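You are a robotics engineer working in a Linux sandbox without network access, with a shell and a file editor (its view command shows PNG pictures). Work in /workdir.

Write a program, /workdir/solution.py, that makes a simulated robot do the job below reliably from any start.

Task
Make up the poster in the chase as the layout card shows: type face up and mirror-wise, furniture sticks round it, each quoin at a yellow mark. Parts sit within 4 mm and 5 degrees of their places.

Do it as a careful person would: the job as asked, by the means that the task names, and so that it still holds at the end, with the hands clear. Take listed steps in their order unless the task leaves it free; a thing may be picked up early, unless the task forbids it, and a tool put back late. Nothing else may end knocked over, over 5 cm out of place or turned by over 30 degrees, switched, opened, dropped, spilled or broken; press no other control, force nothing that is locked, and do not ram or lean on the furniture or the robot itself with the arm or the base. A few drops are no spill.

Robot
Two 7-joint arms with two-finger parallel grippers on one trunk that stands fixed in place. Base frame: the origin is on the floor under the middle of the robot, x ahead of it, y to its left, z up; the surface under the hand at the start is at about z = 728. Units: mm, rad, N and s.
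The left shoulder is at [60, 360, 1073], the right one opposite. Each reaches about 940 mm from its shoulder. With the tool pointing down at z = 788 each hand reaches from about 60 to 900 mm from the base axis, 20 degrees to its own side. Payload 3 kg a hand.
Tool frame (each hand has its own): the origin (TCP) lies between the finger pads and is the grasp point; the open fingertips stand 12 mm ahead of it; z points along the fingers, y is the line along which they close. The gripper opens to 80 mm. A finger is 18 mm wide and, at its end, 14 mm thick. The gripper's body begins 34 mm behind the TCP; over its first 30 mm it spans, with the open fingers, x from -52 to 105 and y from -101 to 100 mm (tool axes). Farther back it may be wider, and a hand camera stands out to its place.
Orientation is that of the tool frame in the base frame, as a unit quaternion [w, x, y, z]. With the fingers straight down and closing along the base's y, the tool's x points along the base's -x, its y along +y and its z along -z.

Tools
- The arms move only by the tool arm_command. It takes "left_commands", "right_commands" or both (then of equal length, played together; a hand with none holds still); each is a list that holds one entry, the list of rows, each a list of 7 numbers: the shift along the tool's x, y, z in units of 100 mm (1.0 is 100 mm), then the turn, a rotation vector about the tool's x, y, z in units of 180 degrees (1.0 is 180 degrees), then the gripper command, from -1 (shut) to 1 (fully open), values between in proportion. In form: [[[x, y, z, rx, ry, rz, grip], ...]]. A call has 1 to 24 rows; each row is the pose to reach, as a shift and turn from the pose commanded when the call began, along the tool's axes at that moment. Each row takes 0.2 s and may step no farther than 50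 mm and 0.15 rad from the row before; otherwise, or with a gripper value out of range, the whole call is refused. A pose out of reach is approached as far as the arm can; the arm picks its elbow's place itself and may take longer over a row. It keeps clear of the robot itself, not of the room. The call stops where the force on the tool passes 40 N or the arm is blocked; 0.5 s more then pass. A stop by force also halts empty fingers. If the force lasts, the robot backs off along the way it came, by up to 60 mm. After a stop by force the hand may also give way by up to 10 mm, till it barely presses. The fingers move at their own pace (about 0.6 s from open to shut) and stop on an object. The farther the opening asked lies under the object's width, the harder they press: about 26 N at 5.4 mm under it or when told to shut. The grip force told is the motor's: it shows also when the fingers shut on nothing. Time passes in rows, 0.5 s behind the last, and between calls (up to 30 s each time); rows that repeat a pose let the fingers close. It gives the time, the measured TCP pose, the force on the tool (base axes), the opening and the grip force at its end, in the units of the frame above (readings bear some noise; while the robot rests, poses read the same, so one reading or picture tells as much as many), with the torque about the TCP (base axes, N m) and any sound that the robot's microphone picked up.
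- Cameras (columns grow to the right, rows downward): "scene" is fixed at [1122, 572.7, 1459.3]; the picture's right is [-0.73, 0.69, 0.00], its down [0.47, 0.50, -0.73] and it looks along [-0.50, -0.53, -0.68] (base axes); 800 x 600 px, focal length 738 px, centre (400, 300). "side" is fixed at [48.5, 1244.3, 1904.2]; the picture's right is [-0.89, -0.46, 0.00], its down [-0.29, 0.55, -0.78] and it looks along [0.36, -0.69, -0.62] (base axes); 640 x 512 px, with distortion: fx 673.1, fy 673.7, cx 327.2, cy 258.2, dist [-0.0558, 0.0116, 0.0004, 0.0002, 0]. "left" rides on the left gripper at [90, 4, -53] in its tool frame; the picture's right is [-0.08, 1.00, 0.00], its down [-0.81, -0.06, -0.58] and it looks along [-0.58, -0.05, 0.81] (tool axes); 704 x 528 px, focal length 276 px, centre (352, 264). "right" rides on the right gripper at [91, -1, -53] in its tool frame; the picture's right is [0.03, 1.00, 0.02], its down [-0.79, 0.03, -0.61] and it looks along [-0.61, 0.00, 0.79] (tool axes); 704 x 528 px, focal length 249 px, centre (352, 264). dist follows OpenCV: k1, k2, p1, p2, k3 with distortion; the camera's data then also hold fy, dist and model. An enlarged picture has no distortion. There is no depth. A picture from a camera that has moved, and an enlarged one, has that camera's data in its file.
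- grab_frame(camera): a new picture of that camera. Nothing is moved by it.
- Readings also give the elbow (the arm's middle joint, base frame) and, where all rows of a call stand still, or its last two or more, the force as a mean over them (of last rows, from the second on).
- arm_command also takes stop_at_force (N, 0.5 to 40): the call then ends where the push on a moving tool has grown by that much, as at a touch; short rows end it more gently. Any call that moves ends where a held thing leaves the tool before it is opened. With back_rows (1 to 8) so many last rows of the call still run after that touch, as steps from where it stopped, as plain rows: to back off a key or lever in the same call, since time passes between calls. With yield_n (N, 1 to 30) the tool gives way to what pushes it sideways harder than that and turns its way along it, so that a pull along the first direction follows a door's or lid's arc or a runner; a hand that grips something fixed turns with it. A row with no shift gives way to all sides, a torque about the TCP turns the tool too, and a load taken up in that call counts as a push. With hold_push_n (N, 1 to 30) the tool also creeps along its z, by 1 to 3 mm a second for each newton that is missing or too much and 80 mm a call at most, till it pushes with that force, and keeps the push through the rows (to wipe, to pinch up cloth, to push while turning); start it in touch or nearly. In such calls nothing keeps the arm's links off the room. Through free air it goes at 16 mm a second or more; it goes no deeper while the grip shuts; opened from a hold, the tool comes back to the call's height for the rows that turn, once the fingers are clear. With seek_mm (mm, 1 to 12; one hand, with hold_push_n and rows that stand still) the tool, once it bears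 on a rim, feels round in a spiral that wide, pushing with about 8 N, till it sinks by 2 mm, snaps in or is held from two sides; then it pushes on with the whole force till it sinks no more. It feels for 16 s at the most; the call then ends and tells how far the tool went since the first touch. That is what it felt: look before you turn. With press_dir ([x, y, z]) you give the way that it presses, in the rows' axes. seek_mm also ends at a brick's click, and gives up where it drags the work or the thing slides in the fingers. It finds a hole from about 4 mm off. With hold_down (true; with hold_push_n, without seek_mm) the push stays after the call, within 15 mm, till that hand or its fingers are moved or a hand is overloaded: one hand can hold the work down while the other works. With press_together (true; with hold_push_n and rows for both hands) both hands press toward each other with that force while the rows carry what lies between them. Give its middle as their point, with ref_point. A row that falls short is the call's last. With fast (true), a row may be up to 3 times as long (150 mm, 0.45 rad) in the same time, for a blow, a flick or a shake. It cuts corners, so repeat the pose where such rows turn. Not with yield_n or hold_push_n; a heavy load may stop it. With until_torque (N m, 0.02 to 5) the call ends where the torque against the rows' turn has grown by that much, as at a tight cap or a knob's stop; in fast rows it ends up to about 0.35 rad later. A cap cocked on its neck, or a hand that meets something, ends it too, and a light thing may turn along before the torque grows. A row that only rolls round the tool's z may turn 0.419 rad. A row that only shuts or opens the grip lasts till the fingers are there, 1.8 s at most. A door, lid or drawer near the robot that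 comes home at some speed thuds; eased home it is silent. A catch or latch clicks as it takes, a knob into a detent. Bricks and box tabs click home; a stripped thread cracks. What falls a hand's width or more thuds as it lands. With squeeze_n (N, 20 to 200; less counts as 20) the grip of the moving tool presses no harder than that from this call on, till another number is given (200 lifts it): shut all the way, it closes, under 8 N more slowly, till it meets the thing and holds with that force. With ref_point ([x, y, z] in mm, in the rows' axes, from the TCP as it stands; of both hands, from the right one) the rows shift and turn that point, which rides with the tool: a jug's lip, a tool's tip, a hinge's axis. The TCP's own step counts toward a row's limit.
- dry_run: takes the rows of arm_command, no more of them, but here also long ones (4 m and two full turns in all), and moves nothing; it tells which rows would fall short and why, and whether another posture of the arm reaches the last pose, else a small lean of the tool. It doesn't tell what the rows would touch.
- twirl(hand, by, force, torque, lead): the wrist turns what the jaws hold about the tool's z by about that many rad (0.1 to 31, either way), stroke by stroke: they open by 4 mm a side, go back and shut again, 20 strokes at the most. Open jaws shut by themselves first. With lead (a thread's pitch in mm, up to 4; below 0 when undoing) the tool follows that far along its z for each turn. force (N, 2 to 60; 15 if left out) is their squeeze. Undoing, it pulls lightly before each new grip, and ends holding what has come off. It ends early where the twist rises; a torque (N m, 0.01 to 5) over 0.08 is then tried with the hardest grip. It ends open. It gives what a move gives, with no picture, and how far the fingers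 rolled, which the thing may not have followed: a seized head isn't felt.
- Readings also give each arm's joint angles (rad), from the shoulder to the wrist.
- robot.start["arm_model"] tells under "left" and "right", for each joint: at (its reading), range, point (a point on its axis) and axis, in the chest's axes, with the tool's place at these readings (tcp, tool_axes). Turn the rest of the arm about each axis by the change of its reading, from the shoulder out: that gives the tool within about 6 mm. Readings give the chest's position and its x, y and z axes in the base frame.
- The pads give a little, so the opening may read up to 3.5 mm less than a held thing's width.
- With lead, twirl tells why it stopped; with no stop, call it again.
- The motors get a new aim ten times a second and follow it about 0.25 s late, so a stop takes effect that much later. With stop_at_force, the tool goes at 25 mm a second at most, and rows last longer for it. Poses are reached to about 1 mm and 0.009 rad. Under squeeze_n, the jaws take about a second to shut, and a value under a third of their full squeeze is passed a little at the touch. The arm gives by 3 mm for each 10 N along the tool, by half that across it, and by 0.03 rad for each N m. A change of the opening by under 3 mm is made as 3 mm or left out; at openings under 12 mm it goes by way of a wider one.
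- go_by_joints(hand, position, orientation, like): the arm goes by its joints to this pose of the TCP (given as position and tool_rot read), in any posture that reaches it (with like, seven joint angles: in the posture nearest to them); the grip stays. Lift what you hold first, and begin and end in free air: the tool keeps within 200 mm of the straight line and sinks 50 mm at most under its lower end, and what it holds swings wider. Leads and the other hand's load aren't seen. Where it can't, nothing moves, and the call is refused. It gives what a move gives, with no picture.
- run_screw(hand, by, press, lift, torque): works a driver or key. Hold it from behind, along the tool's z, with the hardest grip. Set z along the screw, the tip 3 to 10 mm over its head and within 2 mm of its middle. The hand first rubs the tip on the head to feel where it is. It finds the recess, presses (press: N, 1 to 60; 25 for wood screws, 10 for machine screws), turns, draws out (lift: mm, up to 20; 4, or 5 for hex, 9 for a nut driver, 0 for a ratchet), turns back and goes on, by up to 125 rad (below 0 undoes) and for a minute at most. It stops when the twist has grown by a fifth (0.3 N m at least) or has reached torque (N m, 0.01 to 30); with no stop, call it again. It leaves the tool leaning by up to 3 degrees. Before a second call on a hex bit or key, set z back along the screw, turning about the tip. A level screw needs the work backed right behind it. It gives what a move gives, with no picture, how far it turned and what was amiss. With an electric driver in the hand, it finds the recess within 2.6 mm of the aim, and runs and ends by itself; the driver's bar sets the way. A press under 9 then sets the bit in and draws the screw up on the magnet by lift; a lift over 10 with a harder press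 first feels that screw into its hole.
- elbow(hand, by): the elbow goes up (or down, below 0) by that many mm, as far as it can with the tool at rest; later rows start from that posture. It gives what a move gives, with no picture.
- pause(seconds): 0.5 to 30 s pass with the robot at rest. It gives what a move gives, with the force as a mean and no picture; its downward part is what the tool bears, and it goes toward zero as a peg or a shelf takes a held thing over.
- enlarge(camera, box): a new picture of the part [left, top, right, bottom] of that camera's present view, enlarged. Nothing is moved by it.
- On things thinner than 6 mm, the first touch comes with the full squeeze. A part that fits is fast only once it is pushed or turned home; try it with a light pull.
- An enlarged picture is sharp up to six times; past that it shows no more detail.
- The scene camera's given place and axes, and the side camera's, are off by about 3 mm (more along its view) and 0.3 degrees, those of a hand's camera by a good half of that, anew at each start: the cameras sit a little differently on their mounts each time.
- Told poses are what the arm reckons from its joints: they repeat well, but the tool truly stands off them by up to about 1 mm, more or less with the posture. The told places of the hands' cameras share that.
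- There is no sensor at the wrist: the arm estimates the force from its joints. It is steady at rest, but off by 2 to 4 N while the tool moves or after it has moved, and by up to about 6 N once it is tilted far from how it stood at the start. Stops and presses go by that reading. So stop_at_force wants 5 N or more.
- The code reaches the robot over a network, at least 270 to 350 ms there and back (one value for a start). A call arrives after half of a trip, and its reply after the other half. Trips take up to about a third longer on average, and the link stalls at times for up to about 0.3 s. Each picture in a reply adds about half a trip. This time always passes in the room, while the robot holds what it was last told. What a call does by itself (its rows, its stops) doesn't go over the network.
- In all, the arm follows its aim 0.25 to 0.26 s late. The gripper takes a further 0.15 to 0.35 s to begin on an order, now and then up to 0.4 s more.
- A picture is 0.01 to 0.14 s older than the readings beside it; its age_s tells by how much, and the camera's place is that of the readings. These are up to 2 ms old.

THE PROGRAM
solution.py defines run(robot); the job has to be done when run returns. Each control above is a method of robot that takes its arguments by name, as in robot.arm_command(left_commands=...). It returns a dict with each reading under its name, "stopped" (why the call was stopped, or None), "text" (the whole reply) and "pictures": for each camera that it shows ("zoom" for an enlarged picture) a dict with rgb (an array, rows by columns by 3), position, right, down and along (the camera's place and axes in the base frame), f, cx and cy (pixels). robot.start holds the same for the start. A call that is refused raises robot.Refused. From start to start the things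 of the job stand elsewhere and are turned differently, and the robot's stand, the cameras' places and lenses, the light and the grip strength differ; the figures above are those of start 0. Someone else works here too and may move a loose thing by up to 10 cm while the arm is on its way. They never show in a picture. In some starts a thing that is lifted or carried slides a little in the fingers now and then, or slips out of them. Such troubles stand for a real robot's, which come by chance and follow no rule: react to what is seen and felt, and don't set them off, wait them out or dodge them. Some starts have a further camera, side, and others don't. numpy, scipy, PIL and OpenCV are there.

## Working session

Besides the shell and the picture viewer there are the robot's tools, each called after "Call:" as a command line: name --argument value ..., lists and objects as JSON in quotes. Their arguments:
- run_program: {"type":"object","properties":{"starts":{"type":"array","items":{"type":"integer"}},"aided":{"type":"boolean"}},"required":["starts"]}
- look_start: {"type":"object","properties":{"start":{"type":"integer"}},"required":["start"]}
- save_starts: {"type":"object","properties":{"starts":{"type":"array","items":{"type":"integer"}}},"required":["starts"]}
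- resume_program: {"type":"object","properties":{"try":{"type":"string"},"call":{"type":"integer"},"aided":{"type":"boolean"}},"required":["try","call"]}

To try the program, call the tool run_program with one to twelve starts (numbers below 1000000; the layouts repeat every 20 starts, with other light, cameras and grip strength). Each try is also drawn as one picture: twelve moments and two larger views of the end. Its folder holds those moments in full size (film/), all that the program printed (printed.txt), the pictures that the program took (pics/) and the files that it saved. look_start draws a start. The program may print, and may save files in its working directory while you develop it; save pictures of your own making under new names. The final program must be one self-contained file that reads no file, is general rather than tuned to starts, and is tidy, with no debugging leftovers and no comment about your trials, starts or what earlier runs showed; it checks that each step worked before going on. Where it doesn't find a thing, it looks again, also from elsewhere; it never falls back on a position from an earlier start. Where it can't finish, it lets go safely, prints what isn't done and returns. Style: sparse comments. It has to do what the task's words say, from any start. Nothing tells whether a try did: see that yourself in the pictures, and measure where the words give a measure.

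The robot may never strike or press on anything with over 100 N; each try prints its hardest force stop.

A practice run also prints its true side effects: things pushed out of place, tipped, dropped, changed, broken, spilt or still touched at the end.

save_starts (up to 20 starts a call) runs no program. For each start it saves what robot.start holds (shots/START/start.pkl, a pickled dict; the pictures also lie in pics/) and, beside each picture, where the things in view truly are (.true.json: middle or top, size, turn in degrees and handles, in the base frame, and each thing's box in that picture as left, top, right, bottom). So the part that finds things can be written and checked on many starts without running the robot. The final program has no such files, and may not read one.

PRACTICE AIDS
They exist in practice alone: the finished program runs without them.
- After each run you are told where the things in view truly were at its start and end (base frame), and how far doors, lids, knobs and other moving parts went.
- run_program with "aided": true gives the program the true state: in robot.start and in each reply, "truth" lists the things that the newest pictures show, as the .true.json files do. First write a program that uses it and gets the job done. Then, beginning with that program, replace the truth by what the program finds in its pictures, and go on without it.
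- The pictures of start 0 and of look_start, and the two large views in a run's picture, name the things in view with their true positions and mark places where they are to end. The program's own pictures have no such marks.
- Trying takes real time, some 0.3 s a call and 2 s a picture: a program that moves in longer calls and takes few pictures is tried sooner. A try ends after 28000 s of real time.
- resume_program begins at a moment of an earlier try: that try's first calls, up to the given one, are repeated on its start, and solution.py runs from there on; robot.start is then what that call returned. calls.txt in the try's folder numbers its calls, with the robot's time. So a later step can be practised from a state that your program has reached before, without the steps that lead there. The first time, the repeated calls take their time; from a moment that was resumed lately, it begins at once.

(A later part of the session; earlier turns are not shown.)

```bash
cd /workdir && ls . dev tmp && wc -l dev/*.py && cat dev/p0_geometry.py dev/p1_things.py
```

```text
.:
dev
pics
runs
shots
solution.py
start0
tmp

dev:
base0.py
base1.py
build.py
ds.py
hook.py
log.py
p0_geometry.py
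p1_things.py
p2_vision.py
p3_arm.py
p4_bench.py
p5_plan.py
p6_job.py
vis.py

tmp:
D.pkl
a.png
b.png
benches.pkl
c.png
dragtest.py
m1.py
m2.py
scenes0.png
scenes1.png
scenes2.png
scenes3.png
t1.py
t2.py
t3.py
t4.py
t5.py
t6.py
t7.py
t8.py
truth.py
v.py
   48 dev/base0.py
   52 dev/base1.py
    5 dev/build.py
   68 dev/ds.py
   38 dev/hook.py
    8 dev/log.py
  121 dev/p0_geometry.py
  170 dev/p1_things.py
  244 dev/p2_vision.py
  157 dev/p3_arm.py
  175 dev/p4_bench.py
  174 dev/p5_plan.py
  293 dev/p6_job.py
   24 dev/vis.py
 1577 total
"""Makes up the PRINT SALE forme in the chase. Units: mm, rad, N."""
import functools
import itertools

import cv2
import numpy as np
from scipy.spatial.transform import Rotation

X, Y, Z = np.eye(3)


# ---------------------------------------------------------------- geometry

def rot(vector):
    return cv2.Rodrigues(np.array(vector, float))[0]


def rot_z(angle):
    return rot([0, 0, angle])


def turn_between(a, b):
    axis = np.cross(a, b)
    return unit(axis) * np.arctan2(norm(axis), a @ b)


def with_on_top(up):
    return rot(turn_between(up, Z) if up[2] > -0.999 else np.pi * X)


def rotvec(matrix):
    return Rotation.from_matrix(matrix).as_rotvec()


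def norm(v):
    return np.linalg.norm(v, axis=-1)


def unit(v):
    return v / (norm(v)[..., None] + 1e-12)


def wrap(angle):
    return (angle + np.pi) % (2 * np.pi) - np.pi


class Pose:
    def __init__(self, p=(0, 0, 0), R=np.eye(3)):
        self.p, self.R = np.array(p, float), np.array(R, float)

    def __matmul__(self, other):
        return Pose(self(other.p), self.R @ other.R)

    def __call__(self, points):
        return np.asarray(points, float) @ self.R.T + self.p

    def inv(self):
        return Pose(-self.R.T @ self.p, self.R.T)

    def moved(self, shift=(0, 0, 0), turn=(0, 0, 0)):
        return Pose(self.p + shift, rot(turn) @ self.R)

    @property
    def yaw(self):
        return np.arctan2(self.R[1, 0] - self.R[0, 1], self.R[0, 0] + self.R[1, 1])


class Box:
    SIGNS = np.array(list(itertools.product((-1, 1), repeat=3)))

    def __init__(self, pose, half):
        self.pose, self.half = pose, np.array(half, float)

    @staticmethod
    def between(a, b):
        return Box(Pose(np.add(a, b) / 2), np.abs(np.subtract(b, a)) / 2)

    def at(self, pose):
        return Box(pose @ self.pose, self.half)

    def grown(self, by):
        return Box(self.pose, self.half + by)

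    def corners(self):
        return self.pose(self.SIGNS * self.half)

    def hides(self, points, eye):
        start = (points - self.pose.p) @ self.pose.R
        way = (eye - points) @ self.pose.R + 1e-9
        a, b = (0.2 - self.half - start) / way, (self.half - 0.2 - start) / way
        enter, leave = np.minimum(a, b).max(1), np.maximum(a, b).min(1)
        return (enter < leave) & (leave > 0) & (enter < 1)


def separations(boxes, others):
    """For each pair of boxes and each axis that may part them: the axis, their distance and the least that parts."""
    a, b = np.broadcast_arrays(np.array([box.pose.R.T for box in boxes])[:, None],
                               np.array([box.pose.R.T for box in others]))
    crossed = np.cross(a[:, :, :, None], b[:, :, None]).reshape(*a.shape[:2], 9, 3)
    axes = np.concatenate([a, b, np.where(norm(crossed)[..., None] > 0.01, unit(crossed), Z)], 2)
    between = np.array([box.pose.p for box in boxes])[:, None] - [box.pose.p for box in others]
    least = (np.abs(axes @ a.swapaxes(2, 3)) @ np.array([box.half for box in boxes])[:, None, :, None]
             + np.abs(axes @ b.swapaxes(2, 3)) @ np.array([box.half for box in others])[..., None])
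    return axes, (axes @ between[..., None])[..., 0], least[..., 0]


def clearance(boxes, others, shifts=np.zeros(3)):
    """The least gap to the others after each of the shifts; below zero where they overlap."""
    axes, apart, least = separations(boxes, others)
    return (np.abs(apart + np.inner(shifts, axes)) - least).max(-1).min((-1, -2))


def standoff(boxes, others, way=Z):
    """Where the boxes, coming in against `way`, first meet the others; below zero if they get to their place."""
    axes, apart, least = separations(boxes, others)
    rate = axes @ way + 1e-9
    a, b = (least - apart) / rate, (-least - apart) / rate
    first, last = np.maximum(a, b).min(-1), np.minimum(a, b).max(-1)
    return first[first > last].max(initial=-1e3)


# ---------------------------------------------------------------- the things

class Shape:
    """A solid as points on its edges, each with its tangent and the normals of its two faces."""

    def __init__(self, kind, size, blocks, outlines=(), screens=(), symmetries=(), bevel=0):
        self.kind, self.size, self.crease_weight = kind, np.array(size, float), 0.15 if bevel else 0.5
        self.box = Box(Pose(), self.size / 2)
        self.blocks, self.screens = list(blocks), list(blocks) + list(screens)
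        self.symmetries = [np.eye(3)] + [rot(np.pi * axis) for axis in symmetries]
        lines = []
        for block, i, s, t in itertools.product(blocks, range(3), (-1, 1), (-1, 1)):
            along, n1, n2 = np.roll(np.eye(3), -i, 0) * [[1], [s], [t]]
            a, b = block.pose(block.half * [n1 + n2 - along, n1 + n2 + along])
            lines.append((a, b, n1, n2))
        for pose, polygon in outlines:
            corners, up = pose(np.c_[polygon, np.zeros(len(polygon))]), pose.R[:, 2]
            lines += [(a, b, up, up + bevel * np.cross(unit(a - b), up))
                      for a, b in zip(corners, np.roll(corners, 1, 0))]
        rows = []
        for a, b, n1, n2 in lines:
            count = int(min(norm(b - a) / 2.5, 2 * np.sqrt(norm(b - a))))
            rows += [(a + (b - a) * (k + 0.75) / (count + 0.5), unit(b - a), n1, n2) for k in range(count)]
        rows = np.array(rows)
        self.points, self.tangents, self.normals = rows[:, 0], rows[:, 1], rows[:, 2:]

    def uprightness(self, up):
        """1 with the right side on top, 0 on a side, -1 face down."""
        return max((turn @ up)[2] for turn in self.symmetries)

    def twins(self, pose):
        return [pose @ Pose(R=turn) for turn in self.symmetries]


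TYPE_HIGH, BODY, MEASURE, FURNITURE_HIGH = 23.3, 42.0, 139.0, 16.0

# Width of each sort and the outline of its face, seen from above; ";" starts a counter.
GLYPHS = {
    "T": (29, "-7.2,-19.5 -7.2,-11.5 -5,-11 -5,11.2 -7.1,11.2 -7.2,7.6 -13,7.6 -13,19.5 13,19.5 13,7.6 "
              "7.2,7.6 7.1,11.2 5,11.2 5,-11 7.2,-11.5 7.2,-19.5"),
    "N": (33, "-13.3,-19.5 -13.3,11 -15,11.5 -15,19.5 -4.1,19.5 -4.1,11.5 -5.6,11.1 -5.6,0 3.1,19.5 15,19.5 "
              "15,11.5 13.4,11 13.4,-11.1 15,-11.6 15,-19.5 4.1,-19.5 4.1,-11.5 5.6,-11.2 5.6,2 -4,-19.5"),
    "I": (16, "6.5,-19.5 -6.5,-19.5 -6.5,-11.6 -4.9,-11.1 -4.9,11.1 -6.5,11.6 -6.5,19.5 6.5,19.5 6.5,11.6 "
              "4.9,11.1 4.9,-11.1 6.5,-11.6"),
    "R": (31, "-14,-19.5 -14,-11.7 -12.5,-11.3 -11.8,-4 -9,-1.3 -11.5,1.4 -12.6,4.8 -12.6,11.4 -11,16 "
              "-8.7,18.1 -4.5,19.5 14,19.5 14,11.5 12.3,11.1 12.3,-11.1 14,-11.6 14,-19.5 -0.6,-19.5 "
              "-0.6,-11.7 1.7,-11.3 1.7,-3.3 -0.7,-3.3 -2.2,-5.1 -2.4,-19.5; "
              "1.5,3.2 1.5,11.3 -0.9,11.3 -2.2,9.8 -2.2,4.6 -1.2,3.3"),
    "P": (30, "-2.9,-19.5 -2.9,-11.5 0.7,-11.2 0.7,-4.4 -7.8,-3.5 -11.6,-0.8 -13.5,4.2 -13.5,10.3 -11.9,15.8 "
              "-9.7,18 -6.1,19.5 13.5,19.5 13.5,11.6 11.5,11 11.5,-11 13.4,-11.6 13.4,-19.5; "
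              "-1.6,3.2 0.8,3.3 0.8,11.3 -1.4,11.3 -2.6,10 -2.6,4.7"),
    "star": (24, "6.5,-9.5 0,-5.1 -6.5,-9.5 -4.4,-1.9 -10.4,2.8 -2.8,3.1 0,10.5 2.8,3.1 10.4,2.8 4.4,-1.9"),
    "E": (27, "-12,-19.5 -12,-3.4 -4.2,-3.4 -4,-11.2 0.4,-11.2 0.4,-2.9 -2.7,-2.2 -2.7,3.1 0.4,3.8 0.4,11.2 "
              "-4,11.2 -4.2,4.4 -12,4.4 -12,19.5 12,19.5 12,11.6 10.3,11.2 10.3,-11.2 12,-11.6 12,-19.5"),
    "L": (26, "11.5,-19.5 -11.5,-19.5 -11.5,-6.7 -4.3,-6.7 -4.2,-11.2 -0.3,-11.2 -0.3,11.1 -3.7,11.7 "
              "-3.7,19.5 11.5,19.5 11.5,11.6 9.8,11.1 9.8,-11.1 11.5,-11.6"),
    "A": (33, "15,-19.5 1.8,-19.5 1.8,-11.4 4,-10.9 3.4,-7.3 -1.7,-7.3 -2.2,-10.9 -0.1,-11.4 -0.1,-19.5 "
              "-15,-19.5 -15,-11.4 -13.5,-11 -6.7,19.5 6.9,19.5 13.5,-11 15,-11.4; -0.6,-1.6 2.6,-1.6 1,8.1"),
    "S": (29, "-2.5,-19.5 -7.6,-18.1 -10.9,-15.2 -12.9,-10.3 -12.9,-4.2 -10.8,0.8 -6.9,3.9 -0.3,6.8 0.9,8.5 "
              "0.2,10.4 -3.2,10.4 -4.1,8.2 -11.5,8.2 -11.5,16.6 -4.9,19.3 1.4,19.6 5.4,19.1 9.3,17.2 11.9,14 "
              "12.9,10.9 12.8,4.5 10.3,-0.7 7.8,-2.8 0.3,-6.3 -0.8,-8 0.2,-10 3.2,-9.8 4.1,-7.3 12.8,-7.3 "
              "12.8,-16.8 6,-19.3"),
}


def rectangle(x, y, width, height):
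    return np.array([[-1, -1], [1, -1], [1, 1], [-1, 1]]) * [width / 2, height / 2] + [x, y]


def glyph(name):
    return [np.array([pair.split(",") for pair in loop.split()], float) for loop in GLYPHS[name][1].split(";")]


def type_shape(kind, width, depth, relief, polygons, symmetries, bevel=0):
    top = TYPE_HIGH / 2
    body = Box.between([-width / 2, -depth / 2, -top], [width / 2, depth / 2, top - relief])
    face = Box.between([*polygons[0].min(0), top - relief - 0.2], [*polygons[0].max(0), top])
    outlines = [(Pose(top * Z), polygon) for polygon in polygons]
    return Shape(kind, [width, depth, TYPE_HIGH], [body], outlines, [face], symmetries, bevel)


def stick_shape(kind, width):
    size = np.array([MEASURE, width, FURNITURE_HIGH])
    return Shape(kind, size, [Box(Pose(), size / 2)], symmetries=[Z, X, Y])


def quoin_shape():
    size, turn = np.array([52, 16, 16.3]), np.arange(12) * np.pi / 6
    slots = [(Pose(size / 2 * Z), rectangle(x, 0, 20, 1.2)) for x in (-16, 16)]
    nut = [(Pose((size / 2 + 0.5) * Z), polygon)
           for polygon in (6.1 * np.c_[np.cos(turn), np.sin(turn)], rectangle(0, 0, 5, 5))]
    return Shape("quoin", size, [Box(Pose(), size / 2)], slots + nut, symmetries=[Z])


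SHAPES = {shape.kind: shape for shape in [
    stick_shape("wide", 21), stick_shape("narrow", 13), quoin_shape(),
    type_shape("rule", MEASURE, 6, 3, [rectangle(0, 0, MEASURE, 3)], [Z], 2),
    *(type_shape(name, GLYPHS[name][0], BODY, 2.4, glyph(name), [Z] * (name == "I")) for name in GLYPHS)]}
STOCK = [*SHAPES, "wide", "narrow", "quoin"]

# Chase frame: origin on the bed in the inner corner at foot left, x to the right, y to the head.
INNER_X, INNER_Y, WALL, WALL_HIGH, BED_HIGH, BED_RIM = 191.7, 142.1, 14.0, 16.0, 6.0, 8.0
MARKS = np.array([[91.7, -WALL / 2, WALL_HIGH + 0.3], [INNER_X + WALL / 2, INNER_Y / 2, WALL_HIGH + 0.3]])


def chase_shape():
    walls = [Box.between([-WALL, -WALL, 0], [0, INNER_Y + WALL, WALL_HIGH]),
             Box.between([INNER_X, -WALL, 0], [INNER_X + WALL, INNER_Y + WALL, WALL_HIGH]),
             Box.between([0, -WALL, 0], [INNER_X, 0, WALL_HIGH]),
             Box.between([0, INNER_Y, 0], [INNER_X, INNER_Y + WALL, WALL_HIGH])]
    marks = [(Pose(MARKS[0]), rectangle(0, 0, 18, 10)), (Pose(MARKS[1]), rectangle(0, 0, 10, 18))]
    return Shape("chase", [INNER_X, INNER_Y, WALL_HIGH], walls, marks)


CHASE = chase_shape()
BED = Box.between([-WALL - BED_RIM, -WALL - BED_RIM, -BED_HIGH],
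                  [INNER_X + WALL + BED_RIM, INNER_Y + WALL + BED_RIM, 0])

# Card frame: origin on the table under the middle of its front edge. It leans back and shows the chase enlarged.
CARD_FACE, CARD_SCALE = Pose([0, 0, 6], rot(np.pi / 3 * X)), 1.5
DRAWING = CARD_FACE @ Pose([-142.8, 28.9, 0])
CARD_MARKS = DRAWING(CARD_SCALE * MARKS * [1, 1, 0])


def card_shape():
    drawn = [rectangle(INNER_X / 2, INNER_Y / 2, INNER_X + rim, INNER_Y + rim) for rim in (0, 2 * WALL)]
    drawn += [rectangle(*MARKS[0, :2], 18, 10), rectangle(*MARKS[1, :2], 10, 18),
              rectangle(MARKS[0, 0], 8.5, 52, 16)]
    outlines = [(CARD_FACE, rectangle(0, 150, 420, 300))] + [(DRAWING, CARD_SCALE * p) for p in drawn]
    board = Box.between([-211, -7, -120], [211, 302, 0]).at(CARD_FACE)
    return Shape("card", [425, 305, 264], [], outlines, [board])


CARD = card_shape()

GAP, WIDE, NARROW, RULE, QUOIN = 0.3, *(SHAPES[kind].size[1] for kind in ("wide", "narrow", "rule", "quoin"))


class Slot:
    """A part's place in the chase frame, and where it comes to lie when pushed up to the head and the left."""

    def __init__(self, name, kind, packed, play, pushes, upright=False):
        self.name, self.shape, self.pushes = name, SHAPES[kind], pushes
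        self.packed = Pose([*packed, self.shape.size[2] / 2], rot_z(np.pi / 2 * upright))
        self.place = self.packed.moved([*play, 0])


def sort_slot(kind, line, before):
    x = WIDE + sum(GLYPHS[name][0] for name in before) + GLYPHS[kind][0] / 2
    y = INNER_Y - WIDE - BODY / 2 - line * (BODY + RULE)
    return Slot("sort " + kind, kind, (x, y), (GAP * (len(before) + 2), -GAP * (2 + 2 * line)), [-X, Y])


def forme(lines):
    """The slots in the order of work: head and left sticks, the type, the other sticks, the quoins."""
    middle, foot = WIDE + MEASURE / 2, INNER_Y - WIDE - 2 * BODY - RULE - NARROW
    side = WIDE + MEASURE + NARROW
    upper, lower = ([sort_slot(kind, n, line[:k]) for k, kind in enumerate(line)] for n, line in enumerate(lines))
    return [Slot("left stick", "wide", (WIDE / 2, INNER_Y / 2), (GAP, 0), [-X], True),
            Slot("head stick", "wide", (middle, INNER_Y - WIDE / 2), (4 * GAP, -GAP), [-X, Y]),
            *upper,
            Slot("rule", "rule", (middle, INNER_Y - WIDE - BODY - RULE / 2), (4 * GAP, -3 * GAP), [-X, Y]),
            *lower,
            Slot("foot stick", "narrow", (middle + 4 * GAP, foot + NARROW / 2), (0, -5 * GAP), [Y]),
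            Slot("right stick", "narrow", (side - NARROW / 2, INNER_Y / 2), (7 * GAP, 0), [-X], True),
            Slot("foot quoin", "quoin", (MARKS[0, 0], foot / 2), (0, GAP + (QUOIN - foot) / 2), []),
            Slot("right quoin", "quoin", ((side + INNER_X) / 2, MARKS[1, 1]),
                 ((INNER_X - side - QUOIN) / 2 - GAP, 0), [], True)]
```

```bash
cd /workdir && cat dev/p2_vision.py
```

```text
# ---------------------------------------------------------------- vision

BINS = 12


class View:
    """A picture with its camera, and the boxes (the hand) that stand before it."""

    def __init__(self, rgb, camera, f, centre, screens=(), grey=(1, 1, 1)):
        self.rgb, self.camera, self.f, self.centre = rgb, camera, f, np.array(centre, float)
        self.screens, self.grey = list(screens), grey
        self.extent = np.array(rgb.shape[1::-1])
        r, g, b = cv2.split(cv2.GaussianBlur(rgb.astype(np.float32), (0, 0), 0.7))
        mean = (r + g + b) / 3
        light = cv2.blur(mean, (21, 21)) + 20
        self.edges = np.zeros((*mean.shape, 2), np.float32)
        for channel in (mean, 1.5 * (r - g), 1.2 * ((r + g) / 2 - b)):
            dx, dy = (cv2.Scharr(channel, -1, i, 1 - i, scale=1 / 32) / light for i in (1, 0))
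            self.edges += np.dstack([dx * dx - dy * dy, 2 * dx * dy])

    def project(self, points):
        local = (points - self.camera.p) @ self.camera.R
        return self.centre + self.f * local[..., :2] / np.maximum(local[..., 2:], 1)

    def shows(self, pixels):
        return ((pixels > 2) & (pixels < self.extent - 3)).all(-1)

    def on_level(self, pixels, z):
        flat = (np.asarray(pixels, float) - self.centre) / self.f
        way = flat @ self.camera.R[:, :2].T + self.camera.R[:, 2]
        return self.camera.p + way * (z - self.camera.p[2]) / np.minimum(way[..., 2:], -1e-3)

    def warm(self, points):
        """Whether the points may show wood or brass, rather than steel or the bench."""
        colours = sample(self.rgb, self.project(points)[None])[0]
        r, g, b = (colours / self.grey).T
        return (r - b > 0.022 * (r + g + b)) | (colours[:, 0] > 245)

    def open_to(self, points, screens=()):
        free = self.shows(self.project(points))
        for box in [*self.screens, *screens]:
            free &= ~box.hides(points, self.camera.p)
        return free

    def plan(self, low, high, z, pitch):
        """The same picture from a camera that looks straight down, at `pitch` mm a pixel on level z."""
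        size = tuple(int(n) for n in np.subtract(high, low) / pitch)
        columns, rows = np.meshgrid(low[0] + pitch * np.arange(size[0]), high[1] - pitch * np.arange(size[1]))
        pixels = self.project(np.dstack([columns, rows, np.full_like(rows, z)]))
        eye = self.camera.p
        shrink = pitch * self.f / norm(eye - [*np.add(low, high) / 2, z])
        rgb = sample(cv2.GaussianBlur(self.rgb, (0, 0), max(0.3, 0.35 * shrink)), pixels)
        view = View(rgb, Pose(eye, np.diag([1, -1, -1])), (eye[2] - z) / pitch,
                    [(eye[0] - low[0]) / pitch, (high[1] - eye[1]) / pitch])
        view.edges[~self.shows(pixels)] = 0
        return view

    def responses(self):
        """For each of BINS directions, how clearly an edge with that normal lies at or beside each pixel."""
        strength = np.sqrt(norm(self.edges))
        angle = np.arctan2(self.edges[..., 1], self.edges[..., 0]) / 2
        clear = np.clip((strength - 0.012) / 0.04, 0, 1) * np.clip(
            1.6 * strength / (cv2.dilate(strength, np.ones((3, 3))) + 1e-6) - 0.6, 0, 1)
        maps = []
        for k in range(BINS):
            off = np.abs((angle - k * np.pi / BINS + np.pi / 2) % np.pi - np.pi / 2)
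            exact = (clear * np.clip(2 - off / 0.22, 0, 1)).astype(np.float32)
            maps.append((100 * np.maximum(exact, 0.75 * cv2.dilate(exact, np.ones((3, 3))))).astype(np.uint16))
        return maps


def sample(image, pixels):
    pixels = np.clip(pixels, -5, 5000).astype(np.float32)
    return cv2.remap(image, pixels, None, cv2.INTER_LINEAR, borderMode=cv2.BORDER_REPLICATE)


def visible_edges(shape, pose, view, screens=()):
    """The edge points that the view shows: places, pixels, picture normals, and weights."""
    points = pose(shape.points)
    facing = np.einsum("nij,nj->ni", shape.normals @ pose.R.T, unit(view.camera.p - points))
    keep = np.flatnonzero(facing.max(1) > 0.04)
    keep = keep[view.open_to(points[keep], [*screens, *(box.at(pose) for box in shape.screens)])]
    points = points[keep]
    pixels = view.project(points)
    along = unit(view.project(points + 0.5 * shape.tangents[keep] @ pose.R.T) - pixels)
    crease = (facing[keep].min(1) > 0) & (facing[keep, 0] != facing[keep, 1])
    return points, pixels, along[:, ::-1] * [1, -1], np.where(crease, shape.crease_weight, 1)


def match_edges(shape, pose, view, reach, screens=()):
    """Pairs edge points with picture edges up to `reach` mm away.

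    Gives the points, the way in which each is off, how far (mm), how clear the edge is, and mm per pixel.
    """
    points, pixels, normals, share = visible_edges(shape, pose, view, screens)
    if not len(points):
        return points, points, *np.zeros((4, 0))
    local = (points - view.camera.p) @ view.camera.R
    ways = np.c_[normals, -(normals * local[:, :2]).sum(1) / local[:, 2]] @ view.camera.R.T
    pitch = local[:, 2] / view.f / norm(ways)
    span = np.clip(reach / pitch, 1.6, 30)
    steps = np.arange(-np.ceil(span.max()) - 1, np.ceil(span.max()) + 2)
    field = sample(view.edges, pixels[:, None] + steps[:, None] * normals[:, None])
    across = np.einsum("nkc,nc->nk", field, np.c_[normals[:, 0] ** 2 - normals[:, 1] ** 2, 2 * normals.prod(1)])
    strength = np.sqrt(np.maximum(across, 0))
    before, here, after = strength[:, :-2], strength[:, 1:-1], strength[:, 2:]
    aligned = np.clip((across / (norm(field) + 1e-12) - 0.6) / 0.3, 0, 1)[:, 1:-1]
    clear = (here >= before) * (here > after) * aligned * here ** 2 / (here ** 2 + 0.016 ** 2)
    off = steps[1:-1] + np.clip(0.5 * (after - before) / np.maximum(2 * here - before - after, 1e-9), -1, 1)
    merit = clear * here ** 0.3 * np.maximum(1 - (off / span[:, None]) ** 2, 0)
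    pick = np.arange(len(points)), merit.argmax(1)
    return points, unit(ways), off[pick] * pitch, clear[pick] * (merit[pick] > 0), pitch, share


def edge_terms(shape, pose, view, reach, screens=()):
    points, ways, off, clear, pitch, share = match_edges(shape, pose, view, reach, screens)
    weight = share * clear / (1 + (2.5 * off / np.maximum(reach, 1.6 * pitch)) ** 2) / (0.5 ** 2 + pitch ** 2)
    return points, ways, off, weight


def support(shape, pose, views, screens=(), slack=0.45):
    """How much of the shape's edges the views confirm (0 to 1)."""
    found, expected = 0.0, 4.0
    for view in views:
        _, _, off, clear, pitch, share = match_edges(shape, pose, view, 2.2 * slack, screens)
        found += (share * clear * np.clip(2 - np.abs(off) / np.hypot(slack, 0.6 * pitch), 0, 1)).sum()
        expected += share.sum()
    return found / expected


FLAT = (20, 20, 0.6, 0.002, 0.002, 0.5)
FREE = (20, 20, 20, 0.5, 0.5, 0.5)


def fit(shape, pose, views, freedom=FLAT, reaches=(3, 2, 1.2, 0.8, 0.8), screens=(), axes=np.eye(3)):
    """Moves the pose till the shape's edges lie on those in the views; `freedom` is its spread along `axes`."""
    start, state = pose, np.zeros(6)
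    basis = np.kron(np.eye(2), axes) * freedom
    for reach in reaches:
        normal, pull = np.eye(6), -state
        for view in views:
            points, ways, off, weight = edge_terms(shape, pose, view, reach, screens)
            rows = np.c_[ways, np.cross(points - pose.p, ways)] @ basis
            normal, pull = normal + rows.T * weight @ rows, pull + rows.T * weight @ off
        state = state + np.linalg.solve(normal, pull)
        pose = start.moved(*np.split(basis @ state, 2))
    return pose


def search(shape, up, view, centre, radius, count):
    """The `count` poses near `centre`, resting at its height with direction `up` on top, that match the view best."""
    flat = np.abs(up).max() > 0.99
    height, pitch, span = np.abs(up) @ shape.size, 1.2, radius + norm(shape.size) / 2 + 12
    plan = view.plan(centre[:2] - span, centre[:2] + span, centre[2] + (height - 1 if flat else 0.7 * height), pitch)
    maps, n, middle = plan.responses(), 2 * int(radius / pitch) + 1, centre + height / 2 * Z
    circle = np.pi if any(np.allclose(turn @ up, up) for turn in shape.symmetries[1:]) else 2 * np.pi
    turns = [rot_z(yaw) @ with_on_top(up)
             for yaw in np.linspace(0, circle, int(circle * norm(shape.size) / 5), endpoint=False)]
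    best, which = np.zeros((2, n, n), np.uint16)
    for index, turn in enumerate(turns):
        points, pixels, normals, _ = visible_edges(shape, Pose(middle, turn), plan)
        used = np.flatnonzero(points[:, 2] > centre[2] + (height - 4 if flat else -1))
        if len(used) < 15:
            continue
        used = used[np.linspace(0, len(used) - 1, 80).astype(int)]
        bins = np.rint(np.arctan2(normals[used, 1], normals[used, 0]) * BINS / np.pi).astype(int) % BINS
        total = np.zeros((n, n), np.uint16)
        for k, (u, v) in zip(bins, np.clip(np.rint(pixels[used]).astype(int) - n // 2, 0, plan.extent - n)):
            total += maps[k][v:v + n, u:u + n]
        which[total > best] = index
        best = np.maximum(best, total)
    shifts = pitch * np.dstack([*np.meshgrid(np.arange(n) - n // 2, n // 2 - np.arange(n)), np.zeros((n, n))])
    found = []
    for _ in range(count):
        peak = np.unravel_index(best.argmax(), best.shape)
        turn = turns[which[peak]]
        found.append((best[peak] / 8000, Pose(middle + shifts[peak], turn)))
        best[(np.abs((shifts - shifts[peak]) @ turn) < 0.4 * shape.size + 1).all(-1)] = 0
    return found


def yellow_spots(view):
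    r, g, b = cv2.split(cv2.blur(view.rgb, (3, 3)).astype(np.float32))
    yellow = (g - b > 0.2 * g + 12) & (g > 0.68 * r) & (r > 0.8 * g)
    _, _, stats, centres = cv2.connectedComponentsWithStats(yellow.astype(np.uint8))
    return centres[(stats[:, 4] > 40) & (stats[:, 4] > 0.45 * stats[:, 2] * stats[:, 3])]


def find_marked(shape, marks, view, levels, freedom):
    """Finds an upright thing by its two yellow marks; gives its support and pose."""
    spots = yellow_spots(view)
    first, second = (np.array([view.on_level(spots, z + mark[2]) for z in levels]) for mark in marks)
    between = second[:, None] - first[:, :, None]
    misfit = np.abs(norm(between) - norm(marks[1] - marks[0]))
    found = [(0, None)]
    for i, j in np.argwhere(misfit.min(0) < 6):
        k = misfit[:, i, j].argmin()
        turn = rot_z(np.arctan2(*between[k, i, j, 1::-1]) - np.arctan2(*(marks[1] - marks[0])[1::-1]))
        pose = fit(shape, Pose(first[k, i] - turn @ marks[0], turn), [view], freedom, (6, 4, 2.5, 1.5))
        found.append((support(shape, pose, [view], slack=1.2) * view.open_to(pose(shape.points)).mean() ** 0.5, pose))
    return max(found, key=lambda pair: pair[0])


def calibrate(chase, views, floor):
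    """Fits the chase, known by touch to lie at height `floor`, together with the camera's error on its mount."""
    start, state, told = Pose([*chase.p[:2], floor], chase.R), np.zeros(12), [view.camera for view in views]
    spread = np.array([20, 20, 0.2, 0.002, 0.002, 0.5, 1.7, 1.7, 2.2, 0.003, 0.003, 0.003])
    chase = start
    for reach in (7, 6, 5, 4, 3, 2, 1.5, 1.5):
        normal, pull = np.eye(12), -state
        for view in views:
            points, ways, off, weight = edge_terms(CHASE, chase, view, reach)
            rows = spread * np.c_[ways, np.cross(points - chase.p, ways), -ways @ view.camera.R,
                                  -np.cross(points - view.camera.p, ways) @ view.camera.R]
            # The arm's own error shifts each view a little; that shift is solved out.
            coupling = rows.T * weight @ ways @ np.linalg.inv(ways.T * weight @ ways + np.eye(3) / 0.2 ** 2)
            reduced = (rows.T - coupling @ ways.T) * weight
            normal, pull = normal + reduced @ rows, pull + reduced @ off
        state = state + np.linalg.solve(normal, pull)
        shift, turn, offset, swing = np.split(state * spread, 4)
        chase, correction = start.moved(shift, turn), Pose(offset, rot(swing))
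        for view, camera in zip(views, told):
            view.camera = camera @ correction
    return chase, correction


def read_card(card, view):
    """The sorts of both lines from left to right as the card draws them, or None where it can't be read."""
    lines, left = [[], []], list(GLYPHS)
    for n, line in enumerate(lines):
        while left and sum(GLYPHS[name][0] for name in line) < MEASURE:
            scores = []
            for name in left:
                drawn = Shape(name, np.ones(3), [], [(Pose(), CARD_SCALE * polygon) for polygon in glyph(name)])
                pose = card @ DRAWING @ Pose(CARD_SCALE * sort_slot(name, n, line).place.p * [1, 1, 0])
                pose = fit(drawn, pose, [view], (3, 3, 3, 0.002, 0.002, 0.002), (4, 3, 2, 1))
                scores.append(support(drawn, pose, [view], slack=0.7))
            LOG("card", left[np.argmax(scores)], np.sort(scores)[::-1][:2], level=2)  #DBG
            if max(scores) < 0.6:
                return None
            line.append(left.pop(np.argmax(scores)))
    return lines if all(sum(GLYPHS[name][0] for name in line) == MEASURE for line in lines) else None
```

```bash
cd /workdir && cat dev/p3_arm.py
```

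```text
# ---------------------------------------------------------------- the arms

DOWN = np.diag([-1.0, 1.0, -1.0])
UPPER_ARM, FOREARM, WRIST_OFFSET, WRIST_TO_TCP = 326.6, 392.8, 88.0, 207.0
TIP, FINGER_WIDE, FINGER_THICK = 12.2, 18.0, 14.5


def finger_boxes(opening):
    y = opening / 2
    tips = [Box.between([-FINGER_WIDE / 2, s * y, -7], [FINGER_WIDE / 2, s * (y + FINGER_THICK), TIP])
            for s in (-1, 1)]
    shanks = [Box(Pose([0, s * (y + 15), -16], rot(s * 0.52 * X)), [10.5, 5, 13]) for s in (-1, 1)]
    roots = [Box.between([-11, s * (y + 3), -42], [11, s * (y + 27), -26]) for s in (-1, 1)]
    return tips + shanks + roots


PALM = [Box.between([-24, -104, -125], [24, 104, -34]), Box.between([-55, -20, -90], [-24, 20, -38])]
HAND = PALM + [Box.between([-33, -104, -125], [33, 104, -60]), Box.between([30, -26, -100], [122, 26, -40]),
               Box.between([-65, -95, -290], [65, 95, -110])]


def tool_pose(position, yaw, lean=(0, 0, 0)):
    return Pose(position, rot(lean) @ rot_z(yaw) @ DOWN)


def yaw_and_lean(tool):
    lean = turn_between(-Z, tool.R[:, 2])
    return Pose(R=rot(-lean) @ tool.R @ DOWN).yaw, lean


class Setback(Exception):
    """A step did not come out as planned."""


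class Arm:
    def __init__(self, robot, name):
        self.robot, self.name, self.side = robot, name, 1 if name == "left" else -1
        self.shoulder = np.array([60, 360 * self.side, 1073])
        self.home = tool_pose([620, 490 * self.side, 1000], 0)
        self.read(robot.start)
        self.aim, self.readings, self.opening = self.pose, 1, 80
        picture = robot.start["pictures"][name]
        self.mount, self.correction, self.grey = self.pose.inv() @ camera_pose(picture), Pose(), np.ones(3)
        self.f, self.extent = picture["f"], np.array(picture["rgb"].shape[1::-1])
        self.load, self.hold, self.span = None, None, 0

    def read(self, reply):
        turn = Rotation.from_quat(np.roll(reply[self.name + "_tool_rot"], -1))
        self.pose = Pose(reply[self.name + "_position"], turn.as_matrix())
        self.width, self.joints = reply[self.name + "_grip_width"], reply[self.name + "_joint angles"]

    def posture(self, tool):
        """With the elbow up: the stretch from shoulder to wrist, and the last joint's turn from mid-range."""
        x, y, z = tool.R.T
        flange, elbow = tool.p - WRIST_TO_TCP * z - self.shoulder, np.zeros(3)
        for _ in range(3):
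            out = unit(flange - elbow - (flange - elbow) @ z * z)
            wrist = flange - WRIST_OFFSET * out
            stretch, along = norm(wrist), unit(wrist)
            foot = (stretch ** 2 + UPPER_ARM ** 2 - FOREARM ** 2) / (2 * stretch)
            elbow = foot * along + np.sqrt(max(UPPER_ARM ** 2 - foot ** 2, 0)) * unit(Z - along[2] * along)
        return stretch, wrap(np.arctan2(-out @ y, -out @ x) + self.side * np.pi / 4)

    def reaches(self, tool):
        stretch, roll = self.posture(tool)
        return 190 < stretch < 708 and abs(roll) < 2.72 and self.side * tool.p[1] > -230

    def line(self, start, end, step, turn_step=0.13):
        """Poses along a straight way, turning the way round that the wrist allows."""
        (yaw, lean), (last_yaw, last_lean) = yaw_and_lean(start), yaw_and_lean(end)
        before, after = (self.posture(tool)[1] + np.arctan2(*(tool.p - self.shoulder)[1::-1])
                         for tool in (start, end))
        turn = after - before + wrap(last_yaw - yaw - after + before)
        count = 1 + int(max(norm(end.p - start.p) / step, (abs(turn) + norm(last_lean - lean)) / turn_step))
        return [tool_pose(start.p + k * (end.p - start.p), yaw + k * turn, lean + k * (last_lean - lean))
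                for k in np.arange(1, count + 1) / count]

    def play(self, poses, **options):
        """Runs the poses as rows; gives the reason if the robot stopped early."""
        for first in range(0, len(poses), 24):
            batch = poses[first:first + 24]
            steps = [self.aim.inv() @ pose for pose in batch]
            rows = [np.r_[step.p / 100, rotvec(step.R) / np.pi, self.opening / 40 - 1].tolist() for step in steps]
            reply = self.robot.arm_command(**{self.name + "_commands": [rows]}, **options)
            self.read(reply)
            # Rows count from the robot's own aim, which is not told: it is estimated from the readings.
            miss, twist = self.pose.p - batch[-1].p, rotvec(self.pose.R @ batch[-1].R.T)
            astray = norm(miss) > 2 or norm(twist) > 0.02
            if astray or reply["stopped"]: LOG("   play", self.name, reply["stopped"], miss, twist)  #DBG
            self.readings = 0 if reply["stopped"] else 1 if astray else min(self.readings + 1, 5)
            self.aim = batch[-1].moved(miss / max(self.readings, 1), twist / max(self.readings, 1))
            if reply["stopped"] or norm(miss) > 12 or norm(twist) > 0.1:
                return reply["stopped"] or "the arm fell short"
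            if astray and poses[first + 24:]:
                return self.play(self.line(self.aim, batch[-1], 10) + poses[first + 24:], **options)
        return None

    def move(self, *targets, step=45, **options):
        legs = zip([self.aim, *targets], targets)
        poses = [pose for start, end in legs for pose in self.line(start, end, step)]
        return self.play(poses + poses[-1:] * (step > 10), **options)

    def go(self, *targets, step=45, **options):
        stopped = self.move(*targets, step=step, **options)
        if stopped:
            raise Setback(stopped)

    def wound_up(self):
        return abs(self.joints[0]) > 2.0 or self.joints[1] < -0.45

    def unwind(self):
        """Brings the elbow back over the shoulder, with the tool where it is."""
        like = [0, 0.4, 0, self.joints[3], 0, 0.8, self.side * self.posture(self.pose)[1] - np.pi / 4]
        orientation = np.roll(Rotation.from_matrix(self.pose.R).as_quat(), 1)
        self.read(self.robot.go_by_joints(hand=self.name, position=self.pose.p.tolist(),
                                          orientation=orientation.tolist(), like=[float(q) for q in like]))
        self.aim, self.readings = self.pose, 0

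    def rebase(self):
        """Counts the next move from where the tool stands: going on the same way, friction keeps its offset."""
        self.aim = self.pose

    def feel(self, target):
        """Creeps to the target; true if something was met on the way."""
        stopped = self.move(target, step=1.8, stop_at_force=8)
        if self.load and not self.holds():
            raise Setback("the part slipped")
        return bool(stopped)

    def holds(self):
        return self.width > self.span - 4

    def grip(self, opening):
        self.opening = float(np.clip(opening, 0, 80))
        self.play([self.aim] * 3)

    def boxes(self, tool, opening, margin):
        return ([box.grown(margin).at(tool) for box in finger_boxes(opening)]
                + [box.grown(3).at(tool) for box in HAND])

    def look(self, points):
        """A picture of as much of the points' surroundings as the hand's camera sees."""
        local = (self.pose @ self.mount).inv()(points)
        pixels = self.extent / 2 + self.f * local[:, :2] / np.maximum(local[:, 2:], 5)
        low, high = np.clip(pixels.min(0), 0, self.extent - 120), np.clip(pixels.max(0), 120, self.extent)
        box = [int(edge) for edge in (*low, *np.maximum(high, low + 120))]
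        picture = self.robot.enlarge(camera=self.name, box=box)["pictures"]["zoom"]
        screens = [box.grown(1).at(self.pose) for box in finger_boxes(self.width) + PALM]
        return View(picture["rgb"], camera_pose(picture) @ self.correction, picture["f"],
                    [picture["cx"] - 0.5, picture["cy"] - 0.5], screens, self.grey)


def camera_pose(picture):
    axes = np.transpose([picture["right"], picture["down"], picture["along"]])
    return Pose(picture["position"], rot(rotvec(axes)))
```

```bash
cd /workdir && cat dev/p4_bench.py
```

```text
# ---------------------------------------------------------------- what lies on the bench

NEAR = (3, 3, 0.5, 0.003, 0.003, 0.1)


class Part:
    def __init__(self, kind):
        self.shape, self.pose, self.last_seen, self.failed = SHAPES[kind], None, None, []

    @property
    def box(self):
        return self.shape.box.at(self.pose)

    def lose(self):
        self.pose, self.last_seen = None, self.pose

    def upright(self):
        return self.shape.uprightness(self.pose.R[2]) > 0.995

    def twin_of(self, goal):
        """The one of the goal's symmetric twins that is turned most like this part."""
        return min(self.shape.twins(goal), key=lambda twin: norm(rotvec(twin.R @ self.pose.R.T)))

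    def off(self, goal):
        return norm(self.pose.p - goal.p), norm(rotvec(self.twin_of(goal).R @ self.pose.R.T))


class Bench:
    def __init__(self):
        self.chase, self.card, self.ground, self.table = None, None, None, 728.0
        self.parts = [Part(kind) for kind in STOCK]

    def known(self, *but):
        return [part for part in self.parts if part.pose and part not in but]

    def floors(self):
        table = Box.between([0, -1500, self.table - 100], [2000, 1500, self.table])
        return [table] + ([BED.at(self.chase)] if self.chase else [])

    def fixtures(self):
        things = (CHASE, self.chase), (CARD, self.card)
        return [box.at(pose) for shape, pose in things if pose for box in shape.screens]

    def standing(self, *but):
        return self.fixtures() + [part.box for part in self.known(*but)]

    def obstacles(self, *but):
        card = [CARD.screens[0].grown(4).at(self.card)] if self.card else []
        return self.floors() + card + self.standing(*but)

    def screens(self, *but):
        return self.fixtures() + [box.at(part.pose) for part in self.known(*but) for box in part.shape.screens]

    def screens_round(self, box, *but):
        return [other.grown(-0.5) for other in self.screens(*but)
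                if norm(other.pose.p - box.pose.p) < norm(other.half) + norm(box.half) + 30]

    def exposure(self, shape, pose, views, screens):
        """Which of the points seen on a part's top are warm, and the largest share of the top in one view."""
        up = np.abs(pose.R[2]).argmax()
        points = np.array(list(itertools.product((-0.4, -0.2, 0, 0.2, 0.4), repeat=2)))
        points = pose(np.insert(points, up, 0.5 * np.sign(pose.R[2, up]), 1) * shape.size)
        seen = [view.warm(points)[view.open_to(points, screens)] for view in views]
        return np.concatenate(seen), max(map(len, seen)) / len(points)

    def belief(self, shape, pose, views, screens):
        warm, share = self.exposure(shape, pose, views, screens)
        if share < 0.4 or (shape.size[0] == MEASURE and warm.mean() < 0.7):
            return 0.0
        return support(shape, pose, views, screens)

    def refit_chase(self, views, screens=()):
        parts = [part.box for part in self.known()]
        chase = fit(CHASE, self.chase, views, (1, 1, 0.7, 0.001, 0.001, 0.005), screens=[*parts, *screens])
        if support(CHASE, chase, views, [*parts, *screens]) < 0.45:
            raise Setback("the chase is not where it was")
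        change, self.chase = chase @ self.chase.inv(), chase
        LOG("   chase", change(chase([95, 70, 0])) - chase([95, 70, 0]), "%.2f" % support(CHASE, chase, views, [*parts, *screens]), level=2)  #DBG
        for part in self.known():
            part.pose = change @ part.pose if self.in_chase(part.pose) else part.pose

    def in_chase(self, pose):
        x, y, _ = self.chase.inv()(pose.p)
        return 0 < x < INNER_X and 0 < y < INNER_Y

    def refresh(self, views, centre, radius, held=()):
        """Measures anew the parts round `centre` that the views show well; those not there count as lost."""
        for part in self.known():
            if norm(part.pose.p - centre) > radius + part.shape.size[0] / 2:
                continue
            screens = self.screens_round(part.box, part) + list(held)
            if self.exposure(part.shape, part.pose, views, screens)[1] < 0.7:
                continue
            poses = [fit(part.shape, part.pose, views, NEAR, reaches, screens)
                     for reaches in ((1.2, 0.8, 0.8), (4, 3, 2, 1.2, 0.8))]
            beliefs = [self.belief(part.shape, pose, views, screens) for pose in poses]
            LOG("   refresh", part.shape.kind, np.array(beliefs), poses[np.argmax(beliefs)].p - part.pose.p, level=1 if max(beliefs) < 0.6 else 3)  #DBG
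            if max(beliefs) > 0.45:
                part.pose = poses[np.argmax(beliefs)]
            else:
                part.lose()

    def rate(self, shape, pose, views, freedom, reaches=(4, 3, 2, 1.2, 0.8, 0.8)):
        screens = self.screens_round(shape.box.at(pose))
        pose = fit(shape, pose, views, freedom, reaches, screens)
        return self.belief(shape, pose, views, screens), shape, pose

    def adopt(self, parts, rated, least):
        """Gives the lost ones among the parts the best rated poses for which there is room."""
        for belief, shape, pose in sorted(rated, key=lambda entry: -entry[0]):
            lost = [part for part in parts if part.shape is shape and not part.pose]
            if lost and belief > least and self.has_room(shape, pose):
                LOG("   found", shape.kind, "%.2f" % belief, pose.p - self.table * Z, "%.0f" % np.degrees(pose.yaw), pose.R[2], level=1 if lost[0].last_seen else 3)  #DBG
                lost[0].pose = pose

    def has_room(self, shape, pose, overlap=2.0):
        return clearance([shape.box.at(pose)], self.floors() + self.standing()) > -overlap

    def scan(self, parts, views, windows):
        """Looks in the (view, centre, radius) windows for lost parts that stand face up on the table or the bed."""
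        # The rule comes last: any long edge that is left over resembles it.
        for kinds, least in ((set(SHAPES) - {"rule"}, 0.62), ({"rule"}, 0.5)):
            rated = []
            for shape in dict.fromkeys(part.shape for part in parts if not part.pose and part.shape.kind in kinds):
                guesses = []
                for view, centre, radius in windows:
                    for score, pose in search(shape, Z, view, np.r_[centre[:2], self.table + 2], radius, 8):
                        level = self.chase.p[2] if self.in_chase(pose) else self.table
                        pose.p = view.on_level(view.project(pose.p), level + shape.size[2] / 2)
                        if score > 0.6 and self.has_room(shape, pose, 4):
                            guesses.append((score, pose))
                for _, pose in sorted(guesses, key=lambda entry: -entry[0])[:12]:
                    rated += [self.rate(shape, pose.moved(turn=half * Z), views, FLAT) for half in (0, np.pi)]
            self.adopt(parts, rated, least)

    def scan_tumbled(self, part, views, centre, radius):
        """Looks round `centre` for a part that may lie any way up, also tilted or on top of other things."""
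        shape, rated = part.shape, []
        screens = self.screens_round(Box(Pose(centre), [radius] * 3))
        for ups, seen_by, reach in ((attitudes(shape, 1, 1), views, radius), (attitudes(shape, 2, 3), views[:1], 60),
                                    (attitudes(shape, 2, 3), views[1:], 60)):
            guesses = []
            for up, view, level in itertools.product(ups, seen_by, (3, 24)):
                for score, pose in search(shape, up, view, np.r_[centre[:2], self.table + level], reach, 3):
                    if self.has_room(shape, pose, 9) and self.exposure(shape, pose, [view], ())[0].mean() > 0.05:
                        guesses.append((score, pose, view))
            for _, pose, view in sorted(guesses, key=lambda entry: -entry[0])[:30]:
                along = [pose.moved(unit(view.camera.p - pose.p) * lift) for lift in range(-12, 13, 3)]
                pose = max(along, key=lambda guess: support(shape, guess, views, screens, slack=1.5))
                rated.append(self.rate(shape, pose, views, FREE, (5, 4, 4, 3, 2, 1.5, 1, 0.8)))
            rated = sorted((entry for entry in rated if self.has_room(*entry[1:])), key=lambda entry: -entry[0])
            for _, _, pose in rated[:2]:
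                rated += [self.rate(shape, pose @ Pose(R=turn), views, FREE) for turn in QUARTER_TURNS
                          if np.abs(np.abs(turn) @ shape.size - shape.size).max() < 9]
            LOG("   tumbled", shape.kind, np.sort([r[0] for r in rated])[::-1][:4])  #DBG
            self.adopt([part], rated, 0.75)
            if part.pose:
                return
        self.adopt([part], rated, 0.55)


QUARTER_TURNS = Rotation.create_group("O").as_matrix()


def attitudes(shape, extent, most):
    """Directions in a part that may point up: those to lattice points with at most `most` coordinates off zero."""
    ups = []
    for point in itertools.product(range(-extent, extent + 1), repeat=3):
        up = unit(np.array(point) * [0.3 if shape.size[0] == MEASURE else 1, 1, 1])
        fresh = all(other @ turn @ up < 0.995 for other in ups for turn in shape.symmetries)
        if fresh and 0 < np.count_nonzero(point) <= most and np.abs(up) @ shape.size < 70:
            ups.append(up)
    return ups
```

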